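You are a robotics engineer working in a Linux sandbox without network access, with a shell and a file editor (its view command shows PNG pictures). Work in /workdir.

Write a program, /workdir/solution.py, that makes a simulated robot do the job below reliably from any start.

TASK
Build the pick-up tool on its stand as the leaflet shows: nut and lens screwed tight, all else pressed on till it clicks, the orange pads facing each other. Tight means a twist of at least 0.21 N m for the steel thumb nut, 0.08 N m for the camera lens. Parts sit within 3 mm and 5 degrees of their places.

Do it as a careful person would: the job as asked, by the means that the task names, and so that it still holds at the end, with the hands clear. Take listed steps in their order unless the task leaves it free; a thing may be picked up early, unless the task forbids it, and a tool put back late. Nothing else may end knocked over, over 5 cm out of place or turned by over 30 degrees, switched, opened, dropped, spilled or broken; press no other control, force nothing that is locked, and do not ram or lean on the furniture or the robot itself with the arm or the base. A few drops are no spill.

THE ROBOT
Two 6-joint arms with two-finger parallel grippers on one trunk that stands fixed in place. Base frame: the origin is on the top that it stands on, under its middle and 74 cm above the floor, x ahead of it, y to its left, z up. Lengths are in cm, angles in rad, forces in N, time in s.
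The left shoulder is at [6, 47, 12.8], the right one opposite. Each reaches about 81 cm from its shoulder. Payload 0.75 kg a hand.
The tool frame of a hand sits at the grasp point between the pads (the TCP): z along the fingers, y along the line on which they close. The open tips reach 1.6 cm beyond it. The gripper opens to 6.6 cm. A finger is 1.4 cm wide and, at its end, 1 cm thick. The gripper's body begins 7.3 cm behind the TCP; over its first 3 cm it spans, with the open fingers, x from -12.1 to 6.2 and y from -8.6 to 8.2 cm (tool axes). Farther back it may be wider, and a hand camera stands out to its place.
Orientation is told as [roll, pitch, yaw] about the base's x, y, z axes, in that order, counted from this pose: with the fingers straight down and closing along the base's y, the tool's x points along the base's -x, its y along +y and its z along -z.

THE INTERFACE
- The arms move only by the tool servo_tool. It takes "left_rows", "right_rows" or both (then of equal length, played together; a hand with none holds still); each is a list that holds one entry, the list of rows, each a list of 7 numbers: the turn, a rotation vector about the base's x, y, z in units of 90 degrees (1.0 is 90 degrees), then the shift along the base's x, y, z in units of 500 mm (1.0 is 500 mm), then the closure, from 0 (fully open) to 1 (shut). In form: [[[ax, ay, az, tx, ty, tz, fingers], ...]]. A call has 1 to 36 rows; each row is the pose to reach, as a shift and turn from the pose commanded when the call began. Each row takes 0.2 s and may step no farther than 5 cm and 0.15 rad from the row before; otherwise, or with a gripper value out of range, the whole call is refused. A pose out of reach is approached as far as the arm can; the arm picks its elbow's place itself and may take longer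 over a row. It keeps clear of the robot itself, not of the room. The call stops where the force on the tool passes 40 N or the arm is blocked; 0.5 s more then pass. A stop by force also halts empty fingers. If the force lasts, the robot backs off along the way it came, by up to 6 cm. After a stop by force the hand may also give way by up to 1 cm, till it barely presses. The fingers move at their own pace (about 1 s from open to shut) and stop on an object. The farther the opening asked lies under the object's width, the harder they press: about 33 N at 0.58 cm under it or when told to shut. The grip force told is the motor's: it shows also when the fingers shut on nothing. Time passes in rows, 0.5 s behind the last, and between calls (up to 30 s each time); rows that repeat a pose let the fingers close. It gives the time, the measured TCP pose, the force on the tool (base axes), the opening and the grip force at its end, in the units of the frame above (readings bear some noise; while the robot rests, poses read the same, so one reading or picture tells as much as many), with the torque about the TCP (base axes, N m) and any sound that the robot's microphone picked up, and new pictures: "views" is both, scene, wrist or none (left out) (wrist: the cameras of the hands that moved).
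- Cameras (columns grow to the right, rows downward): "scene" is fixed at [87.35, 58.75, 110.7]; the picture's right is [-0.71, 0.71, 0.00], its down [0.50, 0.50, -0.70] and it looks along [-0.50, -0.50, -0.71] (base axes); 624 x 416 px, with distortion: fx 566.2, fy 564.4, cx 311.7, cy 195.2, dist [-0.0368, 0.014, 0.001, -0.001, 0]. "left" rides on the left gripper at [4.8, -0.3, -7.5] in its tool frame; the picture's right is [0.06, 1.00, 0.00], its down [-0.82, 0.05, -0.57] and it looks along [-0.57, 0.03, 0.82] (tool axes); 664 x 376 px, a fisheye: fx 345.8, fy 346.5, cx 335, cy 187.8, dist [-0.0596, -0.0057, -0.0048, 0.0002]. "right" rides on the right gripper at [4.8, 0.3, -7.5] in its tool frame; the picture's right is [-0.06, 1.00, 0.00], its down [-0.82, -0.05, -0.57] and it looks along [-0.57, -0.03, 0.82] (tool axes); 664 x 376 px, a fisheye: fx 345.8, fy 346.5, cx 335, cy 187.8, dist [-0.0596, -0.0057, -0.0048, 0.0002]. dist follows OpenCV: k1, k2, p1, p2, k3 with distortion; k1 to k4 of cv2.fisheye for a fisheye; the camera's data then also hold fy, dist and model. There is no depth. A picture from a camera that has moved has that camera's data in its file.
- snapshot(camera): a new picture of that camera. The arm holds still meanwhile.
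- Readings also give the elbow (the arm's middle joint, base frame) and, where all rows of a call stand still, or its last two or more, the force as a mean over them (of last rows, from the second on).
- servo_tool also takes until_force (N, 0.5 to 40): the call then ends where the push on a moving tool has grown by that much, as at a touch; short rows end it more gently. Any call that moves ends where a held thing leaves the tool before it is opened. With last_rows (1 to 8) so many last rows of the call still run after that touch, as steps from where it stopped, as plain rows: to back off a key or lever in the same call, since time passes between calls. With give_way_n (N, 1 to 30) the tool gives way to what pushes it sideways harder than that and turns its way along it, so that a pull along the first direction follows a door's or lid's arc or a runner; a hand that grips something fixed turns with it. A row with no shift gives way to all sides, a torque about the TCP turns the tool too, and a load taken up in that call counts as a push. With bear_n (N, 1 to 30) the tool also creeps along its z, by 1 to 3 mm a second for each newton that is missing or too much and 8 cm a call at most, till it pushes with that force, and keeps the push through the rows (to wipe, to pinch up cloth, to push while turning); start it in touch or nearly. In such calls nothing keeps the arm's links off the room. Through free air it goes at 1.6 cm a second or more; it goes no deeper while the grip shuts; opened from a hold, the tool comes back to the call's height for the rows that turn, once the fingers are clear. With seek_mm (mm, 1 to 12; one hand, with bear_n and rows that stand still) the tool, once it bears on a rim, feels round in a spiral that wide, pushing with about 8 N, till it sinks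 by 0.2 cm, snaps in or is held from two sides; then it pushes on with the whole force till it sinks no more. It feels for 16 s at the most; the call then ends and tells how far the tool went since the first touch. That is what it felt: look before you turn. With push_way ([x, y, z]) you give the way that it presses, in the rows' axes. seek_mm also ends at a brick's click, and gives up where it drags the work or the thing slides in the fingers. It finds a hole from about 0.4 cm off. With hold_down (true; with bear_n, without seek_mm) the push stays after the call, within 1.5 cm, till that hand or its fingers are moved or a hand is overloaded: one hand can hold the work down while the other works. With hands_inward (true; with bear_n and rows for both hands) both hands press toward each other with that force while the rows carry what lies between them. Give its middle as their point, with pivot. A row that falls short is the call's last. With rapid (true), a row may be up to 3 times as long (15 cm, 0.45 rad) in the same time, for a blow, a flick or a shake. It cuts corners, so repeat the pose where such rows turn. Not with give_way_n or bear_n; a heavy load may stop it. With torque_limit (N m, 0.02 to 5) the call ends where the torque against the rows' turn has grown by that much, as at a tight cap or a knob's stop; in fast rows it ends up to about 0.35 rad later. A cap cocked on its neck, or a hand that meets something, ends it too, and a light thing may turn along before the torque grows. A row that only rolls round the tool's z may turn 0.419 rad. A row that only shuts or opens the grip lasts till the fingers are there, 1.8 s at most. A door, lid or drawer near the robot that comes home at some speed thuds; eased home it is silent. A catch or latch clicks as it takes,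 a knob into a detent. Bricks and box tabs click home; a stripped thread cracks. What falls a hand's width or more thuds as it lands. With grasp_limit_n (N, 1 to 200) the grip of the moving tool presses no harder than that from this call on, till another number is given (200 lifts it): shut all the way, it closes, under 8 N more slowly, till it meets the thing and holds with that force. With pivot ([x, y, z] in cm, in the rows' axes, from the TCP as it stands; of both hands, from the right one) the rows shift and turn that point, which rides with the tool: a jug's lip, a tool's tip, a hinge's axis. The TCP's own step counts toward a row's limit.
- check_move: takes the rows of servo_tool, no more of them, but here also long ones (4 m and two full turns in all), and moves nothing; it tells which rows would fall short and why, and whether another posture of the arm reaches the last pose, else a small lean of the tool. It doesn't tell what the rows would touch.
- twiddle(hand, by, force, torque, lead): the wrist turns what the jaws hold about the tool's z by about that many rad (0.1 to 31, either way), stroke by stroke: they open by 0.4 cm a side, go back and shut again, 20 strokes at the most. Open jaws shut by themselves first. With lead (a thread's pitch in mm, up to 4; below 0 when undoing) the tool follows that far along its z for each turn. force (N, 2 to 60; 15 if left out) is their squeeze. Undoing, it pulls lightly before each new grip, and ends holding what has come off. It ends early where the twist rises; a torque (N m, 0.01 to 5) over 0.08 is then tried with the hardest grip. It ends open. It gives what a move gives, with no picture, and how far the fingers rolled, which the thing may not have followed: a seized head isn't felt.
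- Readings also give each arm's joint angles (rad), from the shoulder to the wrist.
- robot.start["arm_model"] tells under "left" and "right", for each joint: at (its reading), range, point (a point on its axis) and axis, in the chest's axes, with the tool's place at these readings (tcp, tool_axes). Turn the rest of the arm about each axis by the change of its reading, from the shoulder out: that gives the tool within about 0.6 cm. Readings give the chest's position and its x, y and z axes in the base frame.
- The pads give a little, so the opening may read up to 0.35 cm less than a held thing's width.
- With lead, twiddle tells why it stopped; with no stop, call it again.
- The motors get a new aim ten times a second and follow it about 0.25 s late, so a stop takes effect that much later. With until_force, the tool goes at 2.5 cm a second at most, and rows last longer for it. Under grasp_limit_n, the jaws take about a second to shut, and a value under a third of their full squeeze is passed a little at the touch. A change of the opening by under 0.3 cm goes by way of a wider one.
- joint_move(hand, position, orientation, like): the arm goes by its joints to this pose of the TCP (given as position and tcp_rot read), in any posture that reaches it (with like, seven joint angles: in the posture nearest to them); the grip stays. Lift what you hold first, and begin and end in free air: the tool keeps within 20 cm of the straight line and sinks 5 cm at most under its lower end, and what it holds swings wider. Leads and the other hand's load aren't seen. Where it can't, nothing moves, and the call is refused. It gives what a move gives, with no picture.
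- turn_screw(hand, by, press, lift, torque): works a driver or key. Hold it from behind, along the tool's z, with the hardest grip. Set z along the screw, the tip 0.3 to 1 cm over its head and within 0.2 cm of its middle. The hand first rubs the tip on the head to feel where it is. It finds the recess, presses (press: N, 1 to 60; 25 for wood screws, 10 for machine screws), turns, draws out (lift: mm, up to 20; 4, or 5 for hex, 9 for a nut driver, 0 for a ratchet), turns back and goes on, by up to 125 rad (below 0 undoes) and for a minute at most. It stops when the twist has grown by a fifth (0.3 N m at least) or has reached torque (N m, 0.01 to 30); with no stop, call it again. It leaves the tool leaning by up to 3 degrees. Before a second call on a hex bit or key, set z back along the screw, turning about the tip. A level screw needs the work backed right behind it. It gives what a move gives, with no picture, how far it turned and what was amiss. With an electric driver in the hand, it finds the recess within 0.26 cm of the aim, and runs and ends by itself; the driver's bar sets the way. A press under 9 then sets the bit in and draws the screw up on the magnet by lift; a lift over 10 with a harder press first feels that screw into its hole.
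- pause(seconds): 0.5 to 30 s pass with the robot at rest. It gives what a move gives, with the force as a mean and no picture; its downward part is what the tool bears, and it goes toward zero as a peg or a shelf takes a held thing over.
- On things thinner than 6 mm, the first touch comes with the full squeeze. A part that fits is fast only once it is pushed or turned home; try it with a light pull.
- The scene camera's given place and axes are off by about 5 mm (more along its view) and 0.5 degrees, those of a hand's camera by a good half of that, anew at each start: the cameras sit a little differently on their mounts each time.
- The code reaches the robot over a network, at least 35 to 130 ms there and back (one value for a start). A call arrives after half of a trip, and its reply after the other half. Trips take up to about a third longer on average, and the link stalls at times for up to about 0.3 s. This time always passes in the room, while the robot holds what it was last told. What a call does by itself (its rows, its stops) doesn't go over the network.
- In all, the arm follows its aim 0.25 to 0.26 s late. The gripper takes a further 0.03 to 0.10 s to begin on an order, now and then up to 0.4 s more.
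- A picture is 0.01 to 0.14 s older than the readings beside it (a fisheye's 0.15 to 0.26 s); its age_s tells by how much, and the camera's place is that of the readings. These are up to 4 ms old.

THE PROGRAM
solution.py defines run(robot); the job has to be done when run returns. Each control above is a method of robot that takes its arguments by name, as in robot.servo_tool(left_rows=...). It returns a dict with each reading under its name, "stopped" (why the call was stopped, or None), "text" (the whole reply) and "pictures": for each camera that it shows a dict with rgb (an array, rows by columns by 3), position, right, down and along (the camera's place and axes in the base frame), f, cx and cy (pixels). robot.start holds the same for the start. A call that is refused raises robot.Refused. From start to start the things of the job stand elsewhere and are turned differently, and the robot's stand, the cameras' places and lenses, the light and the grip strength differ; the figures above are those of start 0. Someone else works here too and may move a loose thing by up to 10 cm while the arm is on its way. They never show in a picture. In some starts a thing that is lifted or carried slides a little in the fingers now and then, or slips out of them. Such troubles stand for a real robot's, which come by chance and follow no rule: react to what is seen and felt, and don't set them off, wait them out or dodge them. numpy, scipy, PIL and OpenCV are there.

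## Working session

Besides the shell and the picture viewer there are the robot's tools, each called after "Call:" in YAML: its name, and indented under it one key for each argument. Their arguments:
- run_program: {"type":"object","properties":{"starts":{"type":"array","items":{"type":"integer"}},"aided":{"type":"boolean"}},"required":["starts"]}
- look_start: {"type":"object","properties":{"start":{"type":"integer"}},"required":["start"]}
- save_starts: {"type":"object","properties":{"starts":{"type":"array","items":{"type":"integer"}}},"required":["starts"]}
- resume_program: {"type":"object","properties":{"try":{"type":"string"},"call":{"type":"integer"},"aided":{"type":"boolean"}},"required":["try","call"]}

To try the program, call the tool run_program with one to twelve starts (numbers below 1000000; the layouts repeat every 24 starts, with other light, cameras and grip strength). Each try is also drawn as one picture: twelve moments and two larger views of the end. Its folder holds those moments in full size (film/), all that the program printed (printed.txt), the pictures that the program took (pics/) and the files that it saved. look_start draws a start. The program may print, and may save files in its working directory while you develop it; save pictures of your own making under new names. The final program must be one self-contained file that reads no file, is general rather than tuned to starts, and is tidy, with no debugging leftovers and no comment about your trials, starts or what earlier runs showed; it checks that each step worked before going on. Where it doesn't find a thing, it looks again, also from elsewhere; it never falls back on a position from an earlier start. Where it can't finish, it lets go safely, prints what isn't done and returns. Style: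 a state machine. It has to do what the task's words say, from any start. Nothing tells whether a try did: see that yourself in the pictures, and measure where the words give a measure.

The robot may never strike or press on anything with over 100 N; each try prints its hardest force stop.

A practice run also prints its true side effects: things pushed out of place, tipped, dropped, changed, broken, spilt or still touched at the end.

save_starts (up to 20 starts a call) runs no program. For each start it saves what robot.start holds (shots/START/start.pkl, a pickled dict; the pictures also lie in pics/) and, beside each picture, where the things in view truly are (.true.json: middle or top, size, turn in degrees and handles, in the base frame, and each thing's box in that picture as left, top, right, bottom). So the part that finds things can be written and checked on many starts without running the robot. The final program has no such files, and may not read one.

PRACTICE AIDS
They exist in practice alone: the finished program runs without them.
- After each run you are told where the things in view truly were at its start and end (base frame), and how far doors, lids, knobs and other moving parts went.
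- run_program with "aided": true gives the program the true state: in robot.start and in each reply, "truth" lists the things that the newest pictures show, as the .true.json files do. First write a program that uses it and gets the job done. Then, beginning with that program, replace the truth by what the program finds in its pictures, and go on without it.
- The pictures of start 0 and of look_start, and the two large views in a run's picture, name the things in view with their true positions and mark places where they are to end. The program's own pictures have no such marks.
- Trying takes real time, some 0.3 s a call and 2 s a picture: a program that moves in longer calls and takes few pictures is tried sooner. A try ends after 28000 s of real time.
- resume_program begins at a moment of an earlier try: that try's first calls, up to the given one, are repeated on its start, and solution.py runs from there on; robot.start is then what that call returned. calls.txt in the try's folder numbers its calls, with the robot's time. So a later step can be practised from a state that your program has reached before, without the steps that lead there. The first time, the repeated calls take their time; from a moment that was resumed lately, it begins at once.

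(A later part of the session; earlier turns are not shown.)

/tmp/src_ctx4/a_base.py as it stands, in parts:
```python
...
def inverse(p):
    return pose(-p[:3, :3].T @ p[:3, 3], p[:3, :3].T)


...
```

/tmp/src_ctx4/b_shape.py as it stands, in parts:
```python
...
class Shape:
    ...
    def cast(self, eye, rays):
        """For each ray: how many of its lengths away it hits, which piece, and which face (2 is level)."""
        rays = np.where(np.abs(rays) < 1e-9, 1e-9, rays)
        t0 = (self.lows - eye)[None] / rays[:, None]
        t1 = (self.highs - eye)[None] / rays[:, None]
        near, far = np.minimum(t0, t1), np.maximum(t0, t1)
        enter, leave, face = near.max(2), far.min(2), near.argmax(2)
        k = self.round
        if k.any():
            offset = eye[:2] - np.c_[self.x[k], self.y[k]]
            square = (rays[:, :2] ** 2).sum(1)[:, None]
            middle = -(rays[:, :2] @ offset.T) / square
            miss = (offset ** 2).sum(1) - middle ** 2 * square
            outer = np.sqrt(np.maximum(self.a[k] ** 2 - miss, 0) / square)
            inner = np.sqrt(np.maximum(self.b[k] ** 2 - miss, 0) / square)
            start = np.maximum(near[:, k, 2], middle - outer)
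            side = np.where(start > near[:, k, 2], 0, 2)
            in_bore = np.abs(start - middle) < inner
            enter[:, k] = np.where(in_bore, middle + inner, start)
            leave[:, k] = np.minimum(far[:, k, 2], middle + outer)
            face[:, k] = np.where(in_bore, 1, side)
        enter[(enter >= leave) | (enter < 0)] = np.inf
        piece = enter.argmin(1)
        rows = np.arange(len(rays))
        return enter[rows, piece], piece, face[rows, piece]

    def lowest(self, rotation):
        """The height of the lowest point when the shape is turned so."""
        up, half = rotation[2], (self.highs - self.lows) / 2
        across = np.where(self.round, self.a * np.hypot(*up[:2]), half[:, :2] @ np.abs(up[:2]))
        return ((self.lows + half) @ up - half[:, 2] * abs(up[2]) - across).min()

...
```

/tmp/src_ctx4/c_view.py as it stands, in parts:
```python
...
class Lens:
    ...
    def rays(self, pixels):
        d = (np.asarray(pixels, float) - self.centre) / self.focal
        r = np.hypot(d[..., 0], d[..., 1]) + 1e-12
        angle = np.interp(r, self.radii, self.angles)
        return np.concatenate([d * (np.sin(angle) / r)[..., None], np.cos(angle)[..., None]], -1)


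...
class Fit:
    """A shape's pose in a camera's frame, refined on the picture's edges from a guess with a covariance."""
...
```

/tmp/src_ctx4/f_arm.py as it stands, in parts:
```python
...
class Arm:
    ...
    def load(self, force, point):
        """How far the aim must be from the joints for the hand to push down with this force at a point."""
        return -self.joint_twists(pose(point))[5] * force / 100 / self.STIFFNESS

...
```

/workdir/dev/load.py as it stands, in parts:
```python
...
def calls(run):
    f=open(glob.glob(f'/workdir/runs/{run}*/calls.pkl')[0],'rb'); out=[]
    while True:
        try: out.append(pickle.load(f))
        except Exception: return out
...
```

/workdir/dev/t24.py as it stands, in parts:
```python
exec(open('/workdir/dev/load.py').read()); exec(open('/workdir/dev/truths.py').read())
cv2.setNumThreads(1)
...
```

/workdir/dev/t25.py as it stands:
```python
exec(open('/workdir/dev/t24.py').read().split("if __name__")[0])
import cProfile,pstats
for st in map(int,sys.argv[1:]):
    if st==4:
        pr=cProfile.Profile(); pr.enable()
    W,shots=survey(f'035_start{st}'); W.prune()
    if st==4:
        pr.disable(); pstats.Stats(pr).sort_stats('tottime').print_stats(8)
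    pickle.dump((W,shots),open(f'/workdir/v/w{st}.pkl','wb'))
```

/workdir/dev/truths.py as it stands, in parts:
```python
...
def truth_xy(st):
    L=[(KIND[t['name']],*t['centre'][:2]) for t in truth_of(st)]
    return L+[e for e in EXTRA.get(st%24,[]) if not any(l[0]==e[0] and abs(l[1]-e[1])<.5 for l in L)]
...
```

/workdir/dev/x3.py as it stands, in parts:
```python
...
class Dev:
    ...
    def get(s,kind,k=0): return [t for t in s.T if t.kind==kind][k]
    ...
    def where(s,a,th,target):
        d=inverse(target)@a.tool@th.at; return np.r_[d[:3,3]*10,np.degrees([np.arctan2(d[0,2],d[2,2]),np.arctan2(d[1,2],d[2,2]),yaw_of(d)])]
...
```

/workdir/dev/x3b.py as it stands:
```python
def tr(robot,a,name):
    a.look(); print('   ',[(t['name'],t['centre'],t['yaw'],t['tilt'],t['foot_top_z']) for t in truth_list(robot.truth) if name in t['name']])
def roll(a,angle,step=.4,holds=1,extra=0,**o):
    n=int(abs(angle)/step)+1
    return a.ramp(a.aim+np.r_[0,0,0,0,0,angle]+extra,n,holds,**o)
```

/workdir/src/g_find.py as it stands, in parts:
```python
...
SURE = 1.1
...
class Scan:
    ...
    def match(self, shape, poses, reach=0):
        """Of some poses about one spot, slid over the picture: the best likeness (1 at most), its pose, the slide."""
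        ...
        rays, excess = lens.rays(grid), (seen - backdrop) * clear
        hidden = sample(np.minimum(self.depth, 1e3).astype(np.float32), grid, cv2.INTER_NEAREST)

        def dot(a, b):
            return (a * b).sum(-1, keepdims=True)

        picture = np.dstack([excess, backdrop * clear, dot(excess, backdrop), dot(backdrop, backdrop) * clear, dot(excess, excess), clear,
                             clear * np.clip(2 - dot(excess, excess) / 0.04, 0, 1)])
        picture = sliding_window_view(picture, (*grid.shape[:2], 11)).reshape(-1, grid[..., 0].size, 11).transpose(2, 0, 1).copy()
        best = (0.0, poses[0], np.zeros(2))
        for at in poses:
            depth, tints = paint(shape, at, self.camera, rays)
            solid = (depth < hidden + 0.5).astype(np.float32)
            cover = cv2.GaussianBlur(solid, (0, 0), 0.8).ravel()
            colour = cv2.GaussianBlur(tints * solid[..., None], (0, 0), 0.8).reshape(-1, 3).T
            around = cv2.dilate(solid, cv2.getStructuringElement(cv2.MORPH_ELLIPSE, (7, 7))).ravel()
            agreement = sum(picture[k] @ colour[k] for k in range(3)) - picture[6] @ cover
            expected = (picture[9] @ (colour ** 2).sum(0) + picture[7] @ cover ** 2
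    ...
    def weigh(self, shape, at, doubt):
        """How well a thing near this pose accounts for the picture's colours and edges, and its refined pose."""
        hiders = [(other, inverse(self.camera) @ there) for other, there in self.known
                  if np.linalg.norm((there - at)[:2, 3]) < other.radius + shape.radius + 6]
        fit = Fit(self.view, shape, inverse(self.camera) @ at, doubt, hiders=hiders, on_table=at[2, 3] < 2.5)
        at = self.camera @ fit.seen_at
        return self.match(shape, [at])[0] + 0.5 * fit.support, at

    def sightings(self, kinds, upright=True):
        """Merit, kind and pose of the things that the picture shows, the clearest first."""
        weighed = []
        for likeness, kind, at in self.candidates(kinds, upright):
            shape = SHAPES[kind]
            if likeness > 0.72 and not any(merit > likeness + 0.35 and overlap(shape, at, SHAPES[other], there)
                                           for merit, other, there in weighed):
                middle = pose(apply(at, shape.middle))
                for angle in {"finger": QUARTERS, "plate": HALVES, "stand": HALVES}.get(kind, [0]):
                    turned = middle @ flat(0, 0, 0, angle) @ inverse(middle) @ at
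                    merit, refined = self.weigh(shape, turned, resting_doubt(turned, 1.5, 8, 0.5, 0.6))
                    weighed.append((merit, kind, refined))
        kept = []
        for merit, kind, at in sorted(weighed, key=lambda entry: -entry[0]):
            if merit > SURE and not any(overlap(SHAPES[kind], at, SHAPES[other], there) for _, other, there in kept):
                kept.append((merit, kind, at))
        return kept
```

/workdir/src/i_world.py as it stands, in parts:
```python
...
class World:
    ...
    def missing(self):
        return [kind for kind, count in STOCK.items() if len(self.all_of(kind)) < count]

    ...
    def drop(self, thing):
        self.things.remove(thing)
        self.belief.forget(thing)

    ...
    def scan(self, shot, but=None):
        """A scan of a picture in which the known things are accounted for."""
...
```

View /workdir/v/a.png

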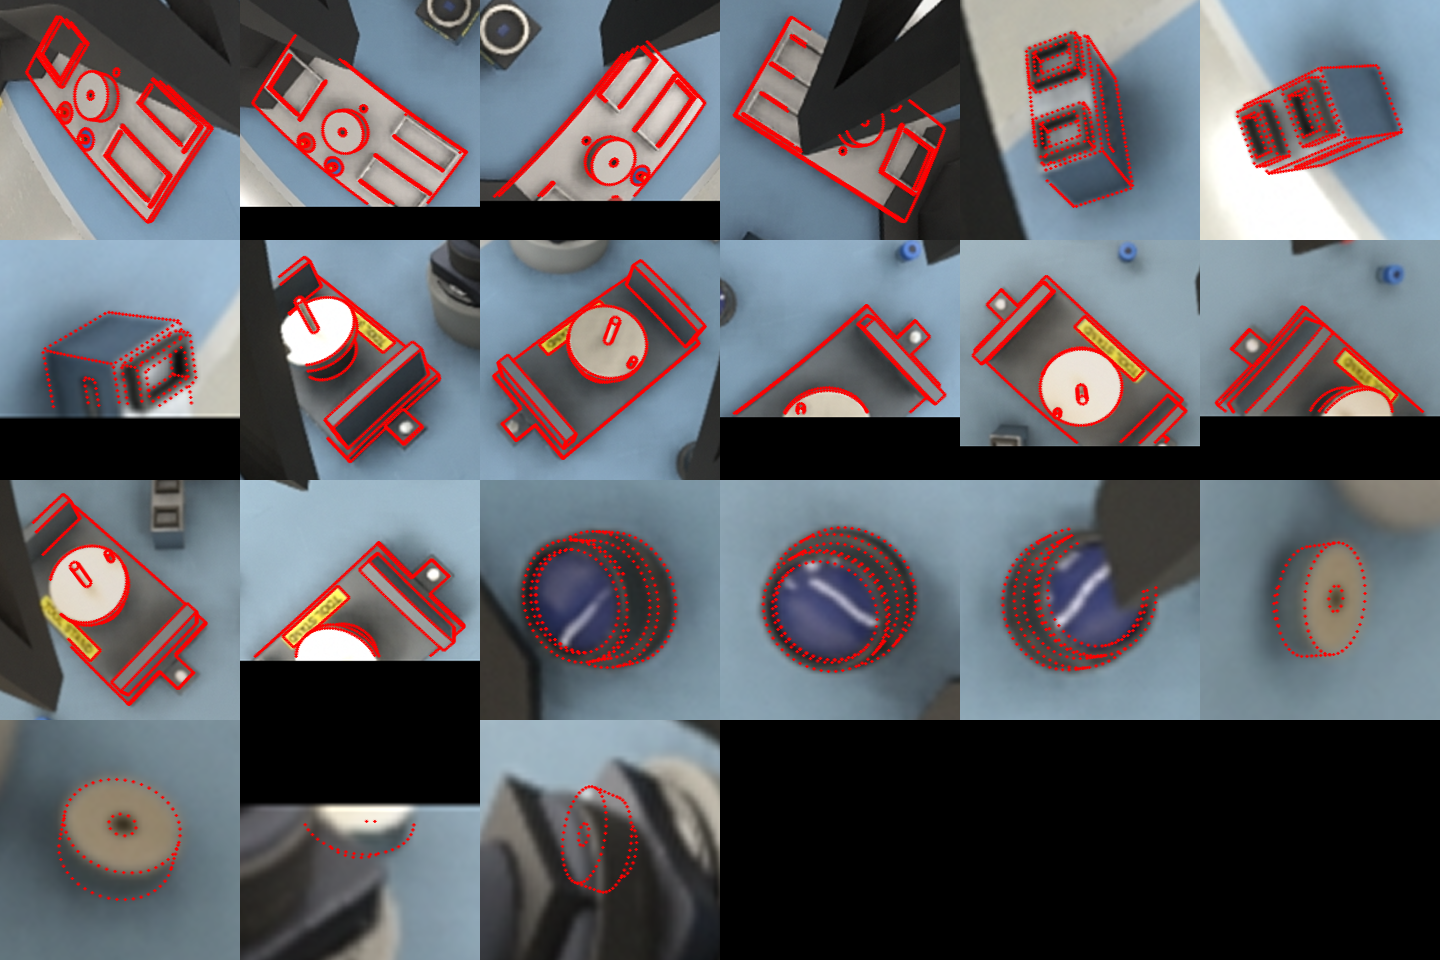

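```bash
cd /workdir; python3 - <<'E'
s=open('src/b_shape.py').read()
a=s.index('        rays = np.where(np.abs(rays) < 1e-9'); b=s.index('    def lowest(')
s=s[:a]+'''        rays = np.where(np.abs(rays) < 1e-9, 1e-9, rays).T.astype(np.float32, order="C")
        t0, t1 = ((ends - eye).T.astype(np.float32)[..., None] / rays[:, None] for ends in (self.lows, self.highs))
        near, far = np.minimum(t0, t1), np.maximum(t0, t1)
        enter, leave = near.max(0), far.min(0)
        k = self.round
        if k.any():
            offset = (eye[:2] - np.c_[self.x[k], self.y[k]]).astype(np.float32)
            square = rays[0] ** 2 + rays[1] ** 2
            middle = -(offset @ rays[:2]) / square
            miss = (offset[:, :1] * rays[1] - offset[:, 1:] * rays[0]) ** 2 / square
            outer, inner = (np.sqrt(np.maximum(np.float32(r[k, None] ** 2) - miss, 0) / square) for r in (self.a, self.b))
            start = np.maximum(near[2, k], middle - outer)
            enter[k] = np.where(np.abs(start - middle) < inner, middle + inner, start)
            leave[k] = np.minimum(far[2, k], middle + outer)
        enter[(enter >= leave) | (enter < 0)] = np.inf
        piece, each = enter.argmin(0), np.arange(rays.shape[1])
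        reach = enter[piece, each]
        return reach, piece, np.where(reach == near[2, piece, each], 2, ~k[piece] & (reach == near[1, piece, each]))

'''+s[b:]
open('src/b_shape.py','w').write(s)
s=open('src/g_find.py').read()
s=s.replace('''        picture = sliding_window_view(picture, (*grid.shape[:2], 11)).reshape(-1, grid[..., 0].size, 11).transpose(2, 0, 1).copy()
''','''        picture = sliding_window_view(picture.transpose(2, 0, 1).copy(), grid.shape[:2], (1, 2)).reshape(11, -1, grid[..., 0].size)
''').replace('''            return (a * b).sum(-1, keepdims=True)
''','''            return np.einsum("ijk,ijk->ij", a, b)[..., None]
''')
s=s.replace('''        fit = Fit(self.view, shape, inverse(self.camera) @ at, doubt, hiders=hiders, on_table=at[2, 3] < 2.5)
        at = self.camera @ fit.seen_at
        return self.match(shape, [at])[0] + 0.5 * fit.support, at
''','''        best = (0.0, at)
        for search in (0, 12):
            fit = Fit(self.view, shape, inverse(self.camera) @ best[1], doubt, search, hiders, at[2, 3] < 2.5)
            refined = self.camera @ fit.seen_at
            best = max(best, (self.match(shape, [refined])[0] + 0.5 * fit.support, refined), key=lambda entry: entry[0])
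            if not 0.9 < best[0] < 1.2 or shape.girth < 2:
                break
        return best
''')
s=s.replace("def sightings(self, kinds, upright=True):","def sightings(self, kinds, upright=True, least=SURE):").replace("if merit > SURE and","if merit > least and").replace("likeness > 0.72 and","likeness > least - 0.38 and")
open('src/g_find.py','w').write(s)
E
export OMP_NUM_THREADS=1; (python3 dev/t25.py 4 0 3 >v/a.txt 2>&1 & python3 dev/t25.py 8 13 9 >v/b.txt 2>&1; wait); cut -c1-150 v/a.txt v/b.txt | grep -v '^$'
cat > dev/t27.py <<'E'
exec(open('/workdir/dev/t24.py').read().split("if __name__")[0])
for st in map(int,sys.argv[1:]):
    W,shots=pickle.load(open(f'/workdir/v/w{st}.pkl','rb')); t0=time.time()
    weak=[t for t in W.things if t.evidence<.25]
    print(st,'weak',[(t.kind,round(t.evidence,2)) for t in weak]); 
    for t in weak: W.drop(t)
    H=sorted([(m,k,at,i) for i,s in enumerate(shots) for m,k,at in W.scan(s).sightings(W.missing(),False,.92)],key=lambda h:-h[0]) if W.missing() else []
    near=lambda k,at: min([np.hypot(at[0,3]-x,at[1,3]-y) for kk,x,y in truth_xy(st) if kk==k]+[99])
    print('  missing',W.missing(),round(time.time()-t0),'s;',' '.join(f"{'' if near(k,at)<3.5 else '*'}{k[:4]}{m:.2f}({at[0,3]:.0f},{at[1,3]:.0f},{at[2,3]:.1f},t{np.degrees(np.arccos(at[2,2])):.0f})" for m,k,at,i in H[:14]))
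E
(python3 dev/t27.py 4 0 3 >v/a.txt 2>&1 & python3 dev/t27.py 8 13 9 >v/b.txt 2>&1; wait); cat v/a.txt v/b.txt
```

```text
         3632737 function calls (3631433 primitive calls) in 25.755 seconds
   Ordered by: internal time
   List reduced from 428 to 8 due to restriction <8>
   ncalls  tottime  percall  cumtime  percall filename:lineno(function)
     3546    3.922    0.001   15.872    0.004 /workdir/src/g_find.py:124(match)
    11127    1.931    0.000    3.789    0.000 /workdir/src/b_shape.py:79(cast)
   121360    1.402    0.000    1.402    0.000 {method 'reshape' of 'numpy.ndarray' objects}
   119281    1.320    0.000    1.320    0.000 {method 'reduce' of 'numpy.ufunc' objects}
    17137    1.130    0.000    1.130    0.000 {GaussianBlur}
    74943    0.956    0.000    0.956    0.000 {method 'astype' of 'numpy.ndarray' objects}
      855    0.807    0.001    5.152    0.006 /workdir/src/c_view.py:165(_refine)
    22690    0.778    0.000    1.136    0.000 /workdir/src/c_view.py:24(project)
4 weak [('stand', np.float64(0.17))]
  missing ['stand'] 5 s; *stan1.23(13,-6,0.0,t0) *stan0.95(11,-7,-0.6,t2)
0 weak [('finger', np.float64(0.08))]
  missing ['finger'] 26 s; fing1.13(37,-2,0.0,t0) fing1.09(37,-2,-0.1,t1) fing1.07(37,-2,-0.1,t0) fing1.07(37,-2,-0.1,t0)
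3 weak [('stand', np.float64(0.17)), ('finger', np.float64(0.08))]
  missing ['finger', 'stand'] 24 s; *stan1.20(13,-6,0.2,t1) fing1.14(15,-36,0.7,t84) fing1.13(15,-36,0.5,t84) fing1.06(15,-36,4.5,t180) fing1.01(16,-36,0.5,t84) *stan1.00(12,-6,-0.3,t2) fing0.98(15,-35,4.4,t179)
8 weak [('finger', np.float64(0.09)), ('stand', np.float64(0.15))]
  missing ['gripper body', 'finger', 'stand'] 41 s; fing1.31(26,-25,0.3,t90) fing1.30(26,-25,0.4,t90) fing1.26(26,-25,0.3,t90) *stan1.20(13,-6,0.0,t0) fing1.19(26,-25,0.5,t90) fing1.17(29,-22,-0.0,t0) fing1.06(29,-23,0.3,t1) *fing1.05(31,-27,0.7,t90) grip1.01(-1,-19,0.1,t0) fing1.00(26,-25,-0.1,t0) *grip0.93(16,-44,2.4,t90)
13 weak [('stand', np.float64(0.23)), ('nut', np.float64(0.13)), ('gripper body', np.float64(0.15)), ('lens', np.float64(0.18))]
  missing ['nut', 'gripper body', 'lens', 'finger', 'stand'] 49 s; *stan1.23(17,6,-0.1,t1) grip1.22(8,6,-0.2,t1) nut1.18(-2,8,-0.0,t0) lens1.18(10,-33,-1.1,t4) *stan1.14(17,6,0.1,t1) lens1.10(11,-33,1.0,t4) fing1.08(18,31,0.4,t0) nut1.01(-2,8,0.0,t0) *stan1.01(17,3,-0.5,t3) *fing1.01(-13,-6,0.7,t84) fing0.99(18,32,0.5,t0) *fing0.96(-13,-7,0.1,t90) *lens0.96(20,-2,3.6,t179) *lens0.96(15,-3,4.3,t178)
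9 weak [('cup', np.float64(0.12))]
  missing ['cup'] 2 s; cup1.16(7,-36,-0.0,t0)
```

```bash
cd /workdir
grep -n "def \|stroke" dev/x3.py dev/x3b.py dev/x5.py | head -20; sed -n '/def screw/,/^def [a-z]*(.*/p' dev/x3.py | head -50; cat dev/x5.py; python3 - <<'E'
exec(open('/workdir/dev/load.py').read())
import collections
H=collections.Counter()
for run in ('021','026','028','029','033'):
    try: C=calls(run)
    except Exception: continue
    for n,name,kw,r in C:
        if r.get('heard'): H[repr(r['heard'])]+=1
        if r.get('stopped'): H[repr(r['stopped'])[:150]]+=1
print(H); print([k for k in C[-1][3]], [k for k in C[-2][3]])
E
```

```text
dev/x3.py:5:    def __init__(s,robot,state=None):
dev/x3.py:20:    def dump(s):
dev/x3.py:25:    def get(s,kind,k=0): return [t for t in s.T if t.kind==kind][k]
dev/x3.py:26:    def see(s,a,far=45,show=None):
dev/x3.py:37:    def park(s,a): s.travel(a,downward(28,a.sign*40,22,0))
dev/x3.py:38:    def travel(s,a,goal,h=18):
dev/x3.py:44:    def survey(s):
dev/x3.py:50:    def pick(s,a,th,yaw,lean=0):
dev/x3.py:52:        def goal(dz=0): return downward(*th.at[:2,3],th.at[2,3]+tip+1.5+dz,yaw(th) if callable(yaw) else yaw,lean)
dev/x3.py:61:    def where(s,a,th,target):
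dev/x3.py:63:    def align(s,a,th,base,place,entry,tool_yaw,period=None,off=(0,0)):
dev/x3.py:64:        def target():
dev/x3.py:69:        def goal(dz): return flat(*off,dz)@target()@inverse(th.at)
dev/x3.py:75:    def report(s,tag,a,th,target):
dev/x3.py:77:    def release(s,a,th,target):
dev/x3b.py:1:def tr(robot,a,name):
dev/x3b.py:3:def roll(a,angle,step=.4,holds=1,extra=0,**o):
dev/x5.py:1:def run(robot):
def run(robot):
    B=Belief(); arms=[Arm(robot,h,B) for h in ('left','right')]
    rng=np.random.default_rng(1); out=[]; t0=time.time()
    for i in range(2400):
        a=arms[i%2]
        if i<1500:
            th=rng.uniform(-20,115)*DEG*-a.sign; r=rng.uniform(9,22); xy=a.shoulder[:2]+r*np.array([np.cos(th),np.sin(th)])
            yaw=th+(rng.normal(0,30*DEG) if rng.random()<.6 else rng.uniform(-2.6,2.6))
        else:
            th=rng.uniform(-25,115)*DEG*a.sign; r=rng.uniform(6,18); xy=r*np.array([np.cos(th),np.sin(th)])
            yaw=np.arctan2(*(xy-a.shoulder[:2])[::-1])+rng.uniform(-2.6,2.6)
        T=downward(*xy,rng.choice([2.2,rng.uniform(2,20)]),yaw,rng.uniform(-40,36)*DEG)
        q=joints_for(a.shoulder,T)
        if (q<JOINT_LOW).any() or (q>JOINT_HIGH).any(): continue
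        try: txt=robot.check_move(**a.rows([q]))['text']
        except robot.Refused as e: txt='REFUSED '+str(e)
        out.append((a.side,T,q,txt))
    pickle.dump(out,open('reach.pkl','wb')); print(len(out),time.time()-t0)
    for o in out[:12]: print(o[3][:300])
Counter({"'snap'": 7, "'the jaws are shut, and hold nothing'": 1, "'stopped in row 3 (right hand): it sank and bears again, or is held from two sides; the commanded pose is now the measured one'": 1, "'stopped in row 5 (left hand): the torque grew by the amount asked; the commanded pose is now the measured one'": 1, "'stopped in row 4 (left hand): the torque grew by the amount asked; the commanded pose is now the measured one'": 1, '"stopped in row 9 (right hand): the arm was blocked (arm near the robot\'s body); the commanded pose is now the measured one"': 1})
['stopped', 'text', 'taken', 'truth', 'pictures'] ['stopped', 'text', 't', 'left_position', 'left_tcp_rot', 'left_wrist_force', 'left_mean force', 'left_torque', 'left_gripper_width', 'left_grasp_force', 'left_joint angles', 'left_elbow', 'right_position', 'right_tcp_rot', 'right_wrist_force', 'right_mean force', 'right_torque', 'right_gripper_width', 'right_grasp_force', 'right_joint angles', 'right_elbow', "right joints allow a turn about the tool's z of", 'chest position', 'chest axes', 'truth', 'pictures']
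```

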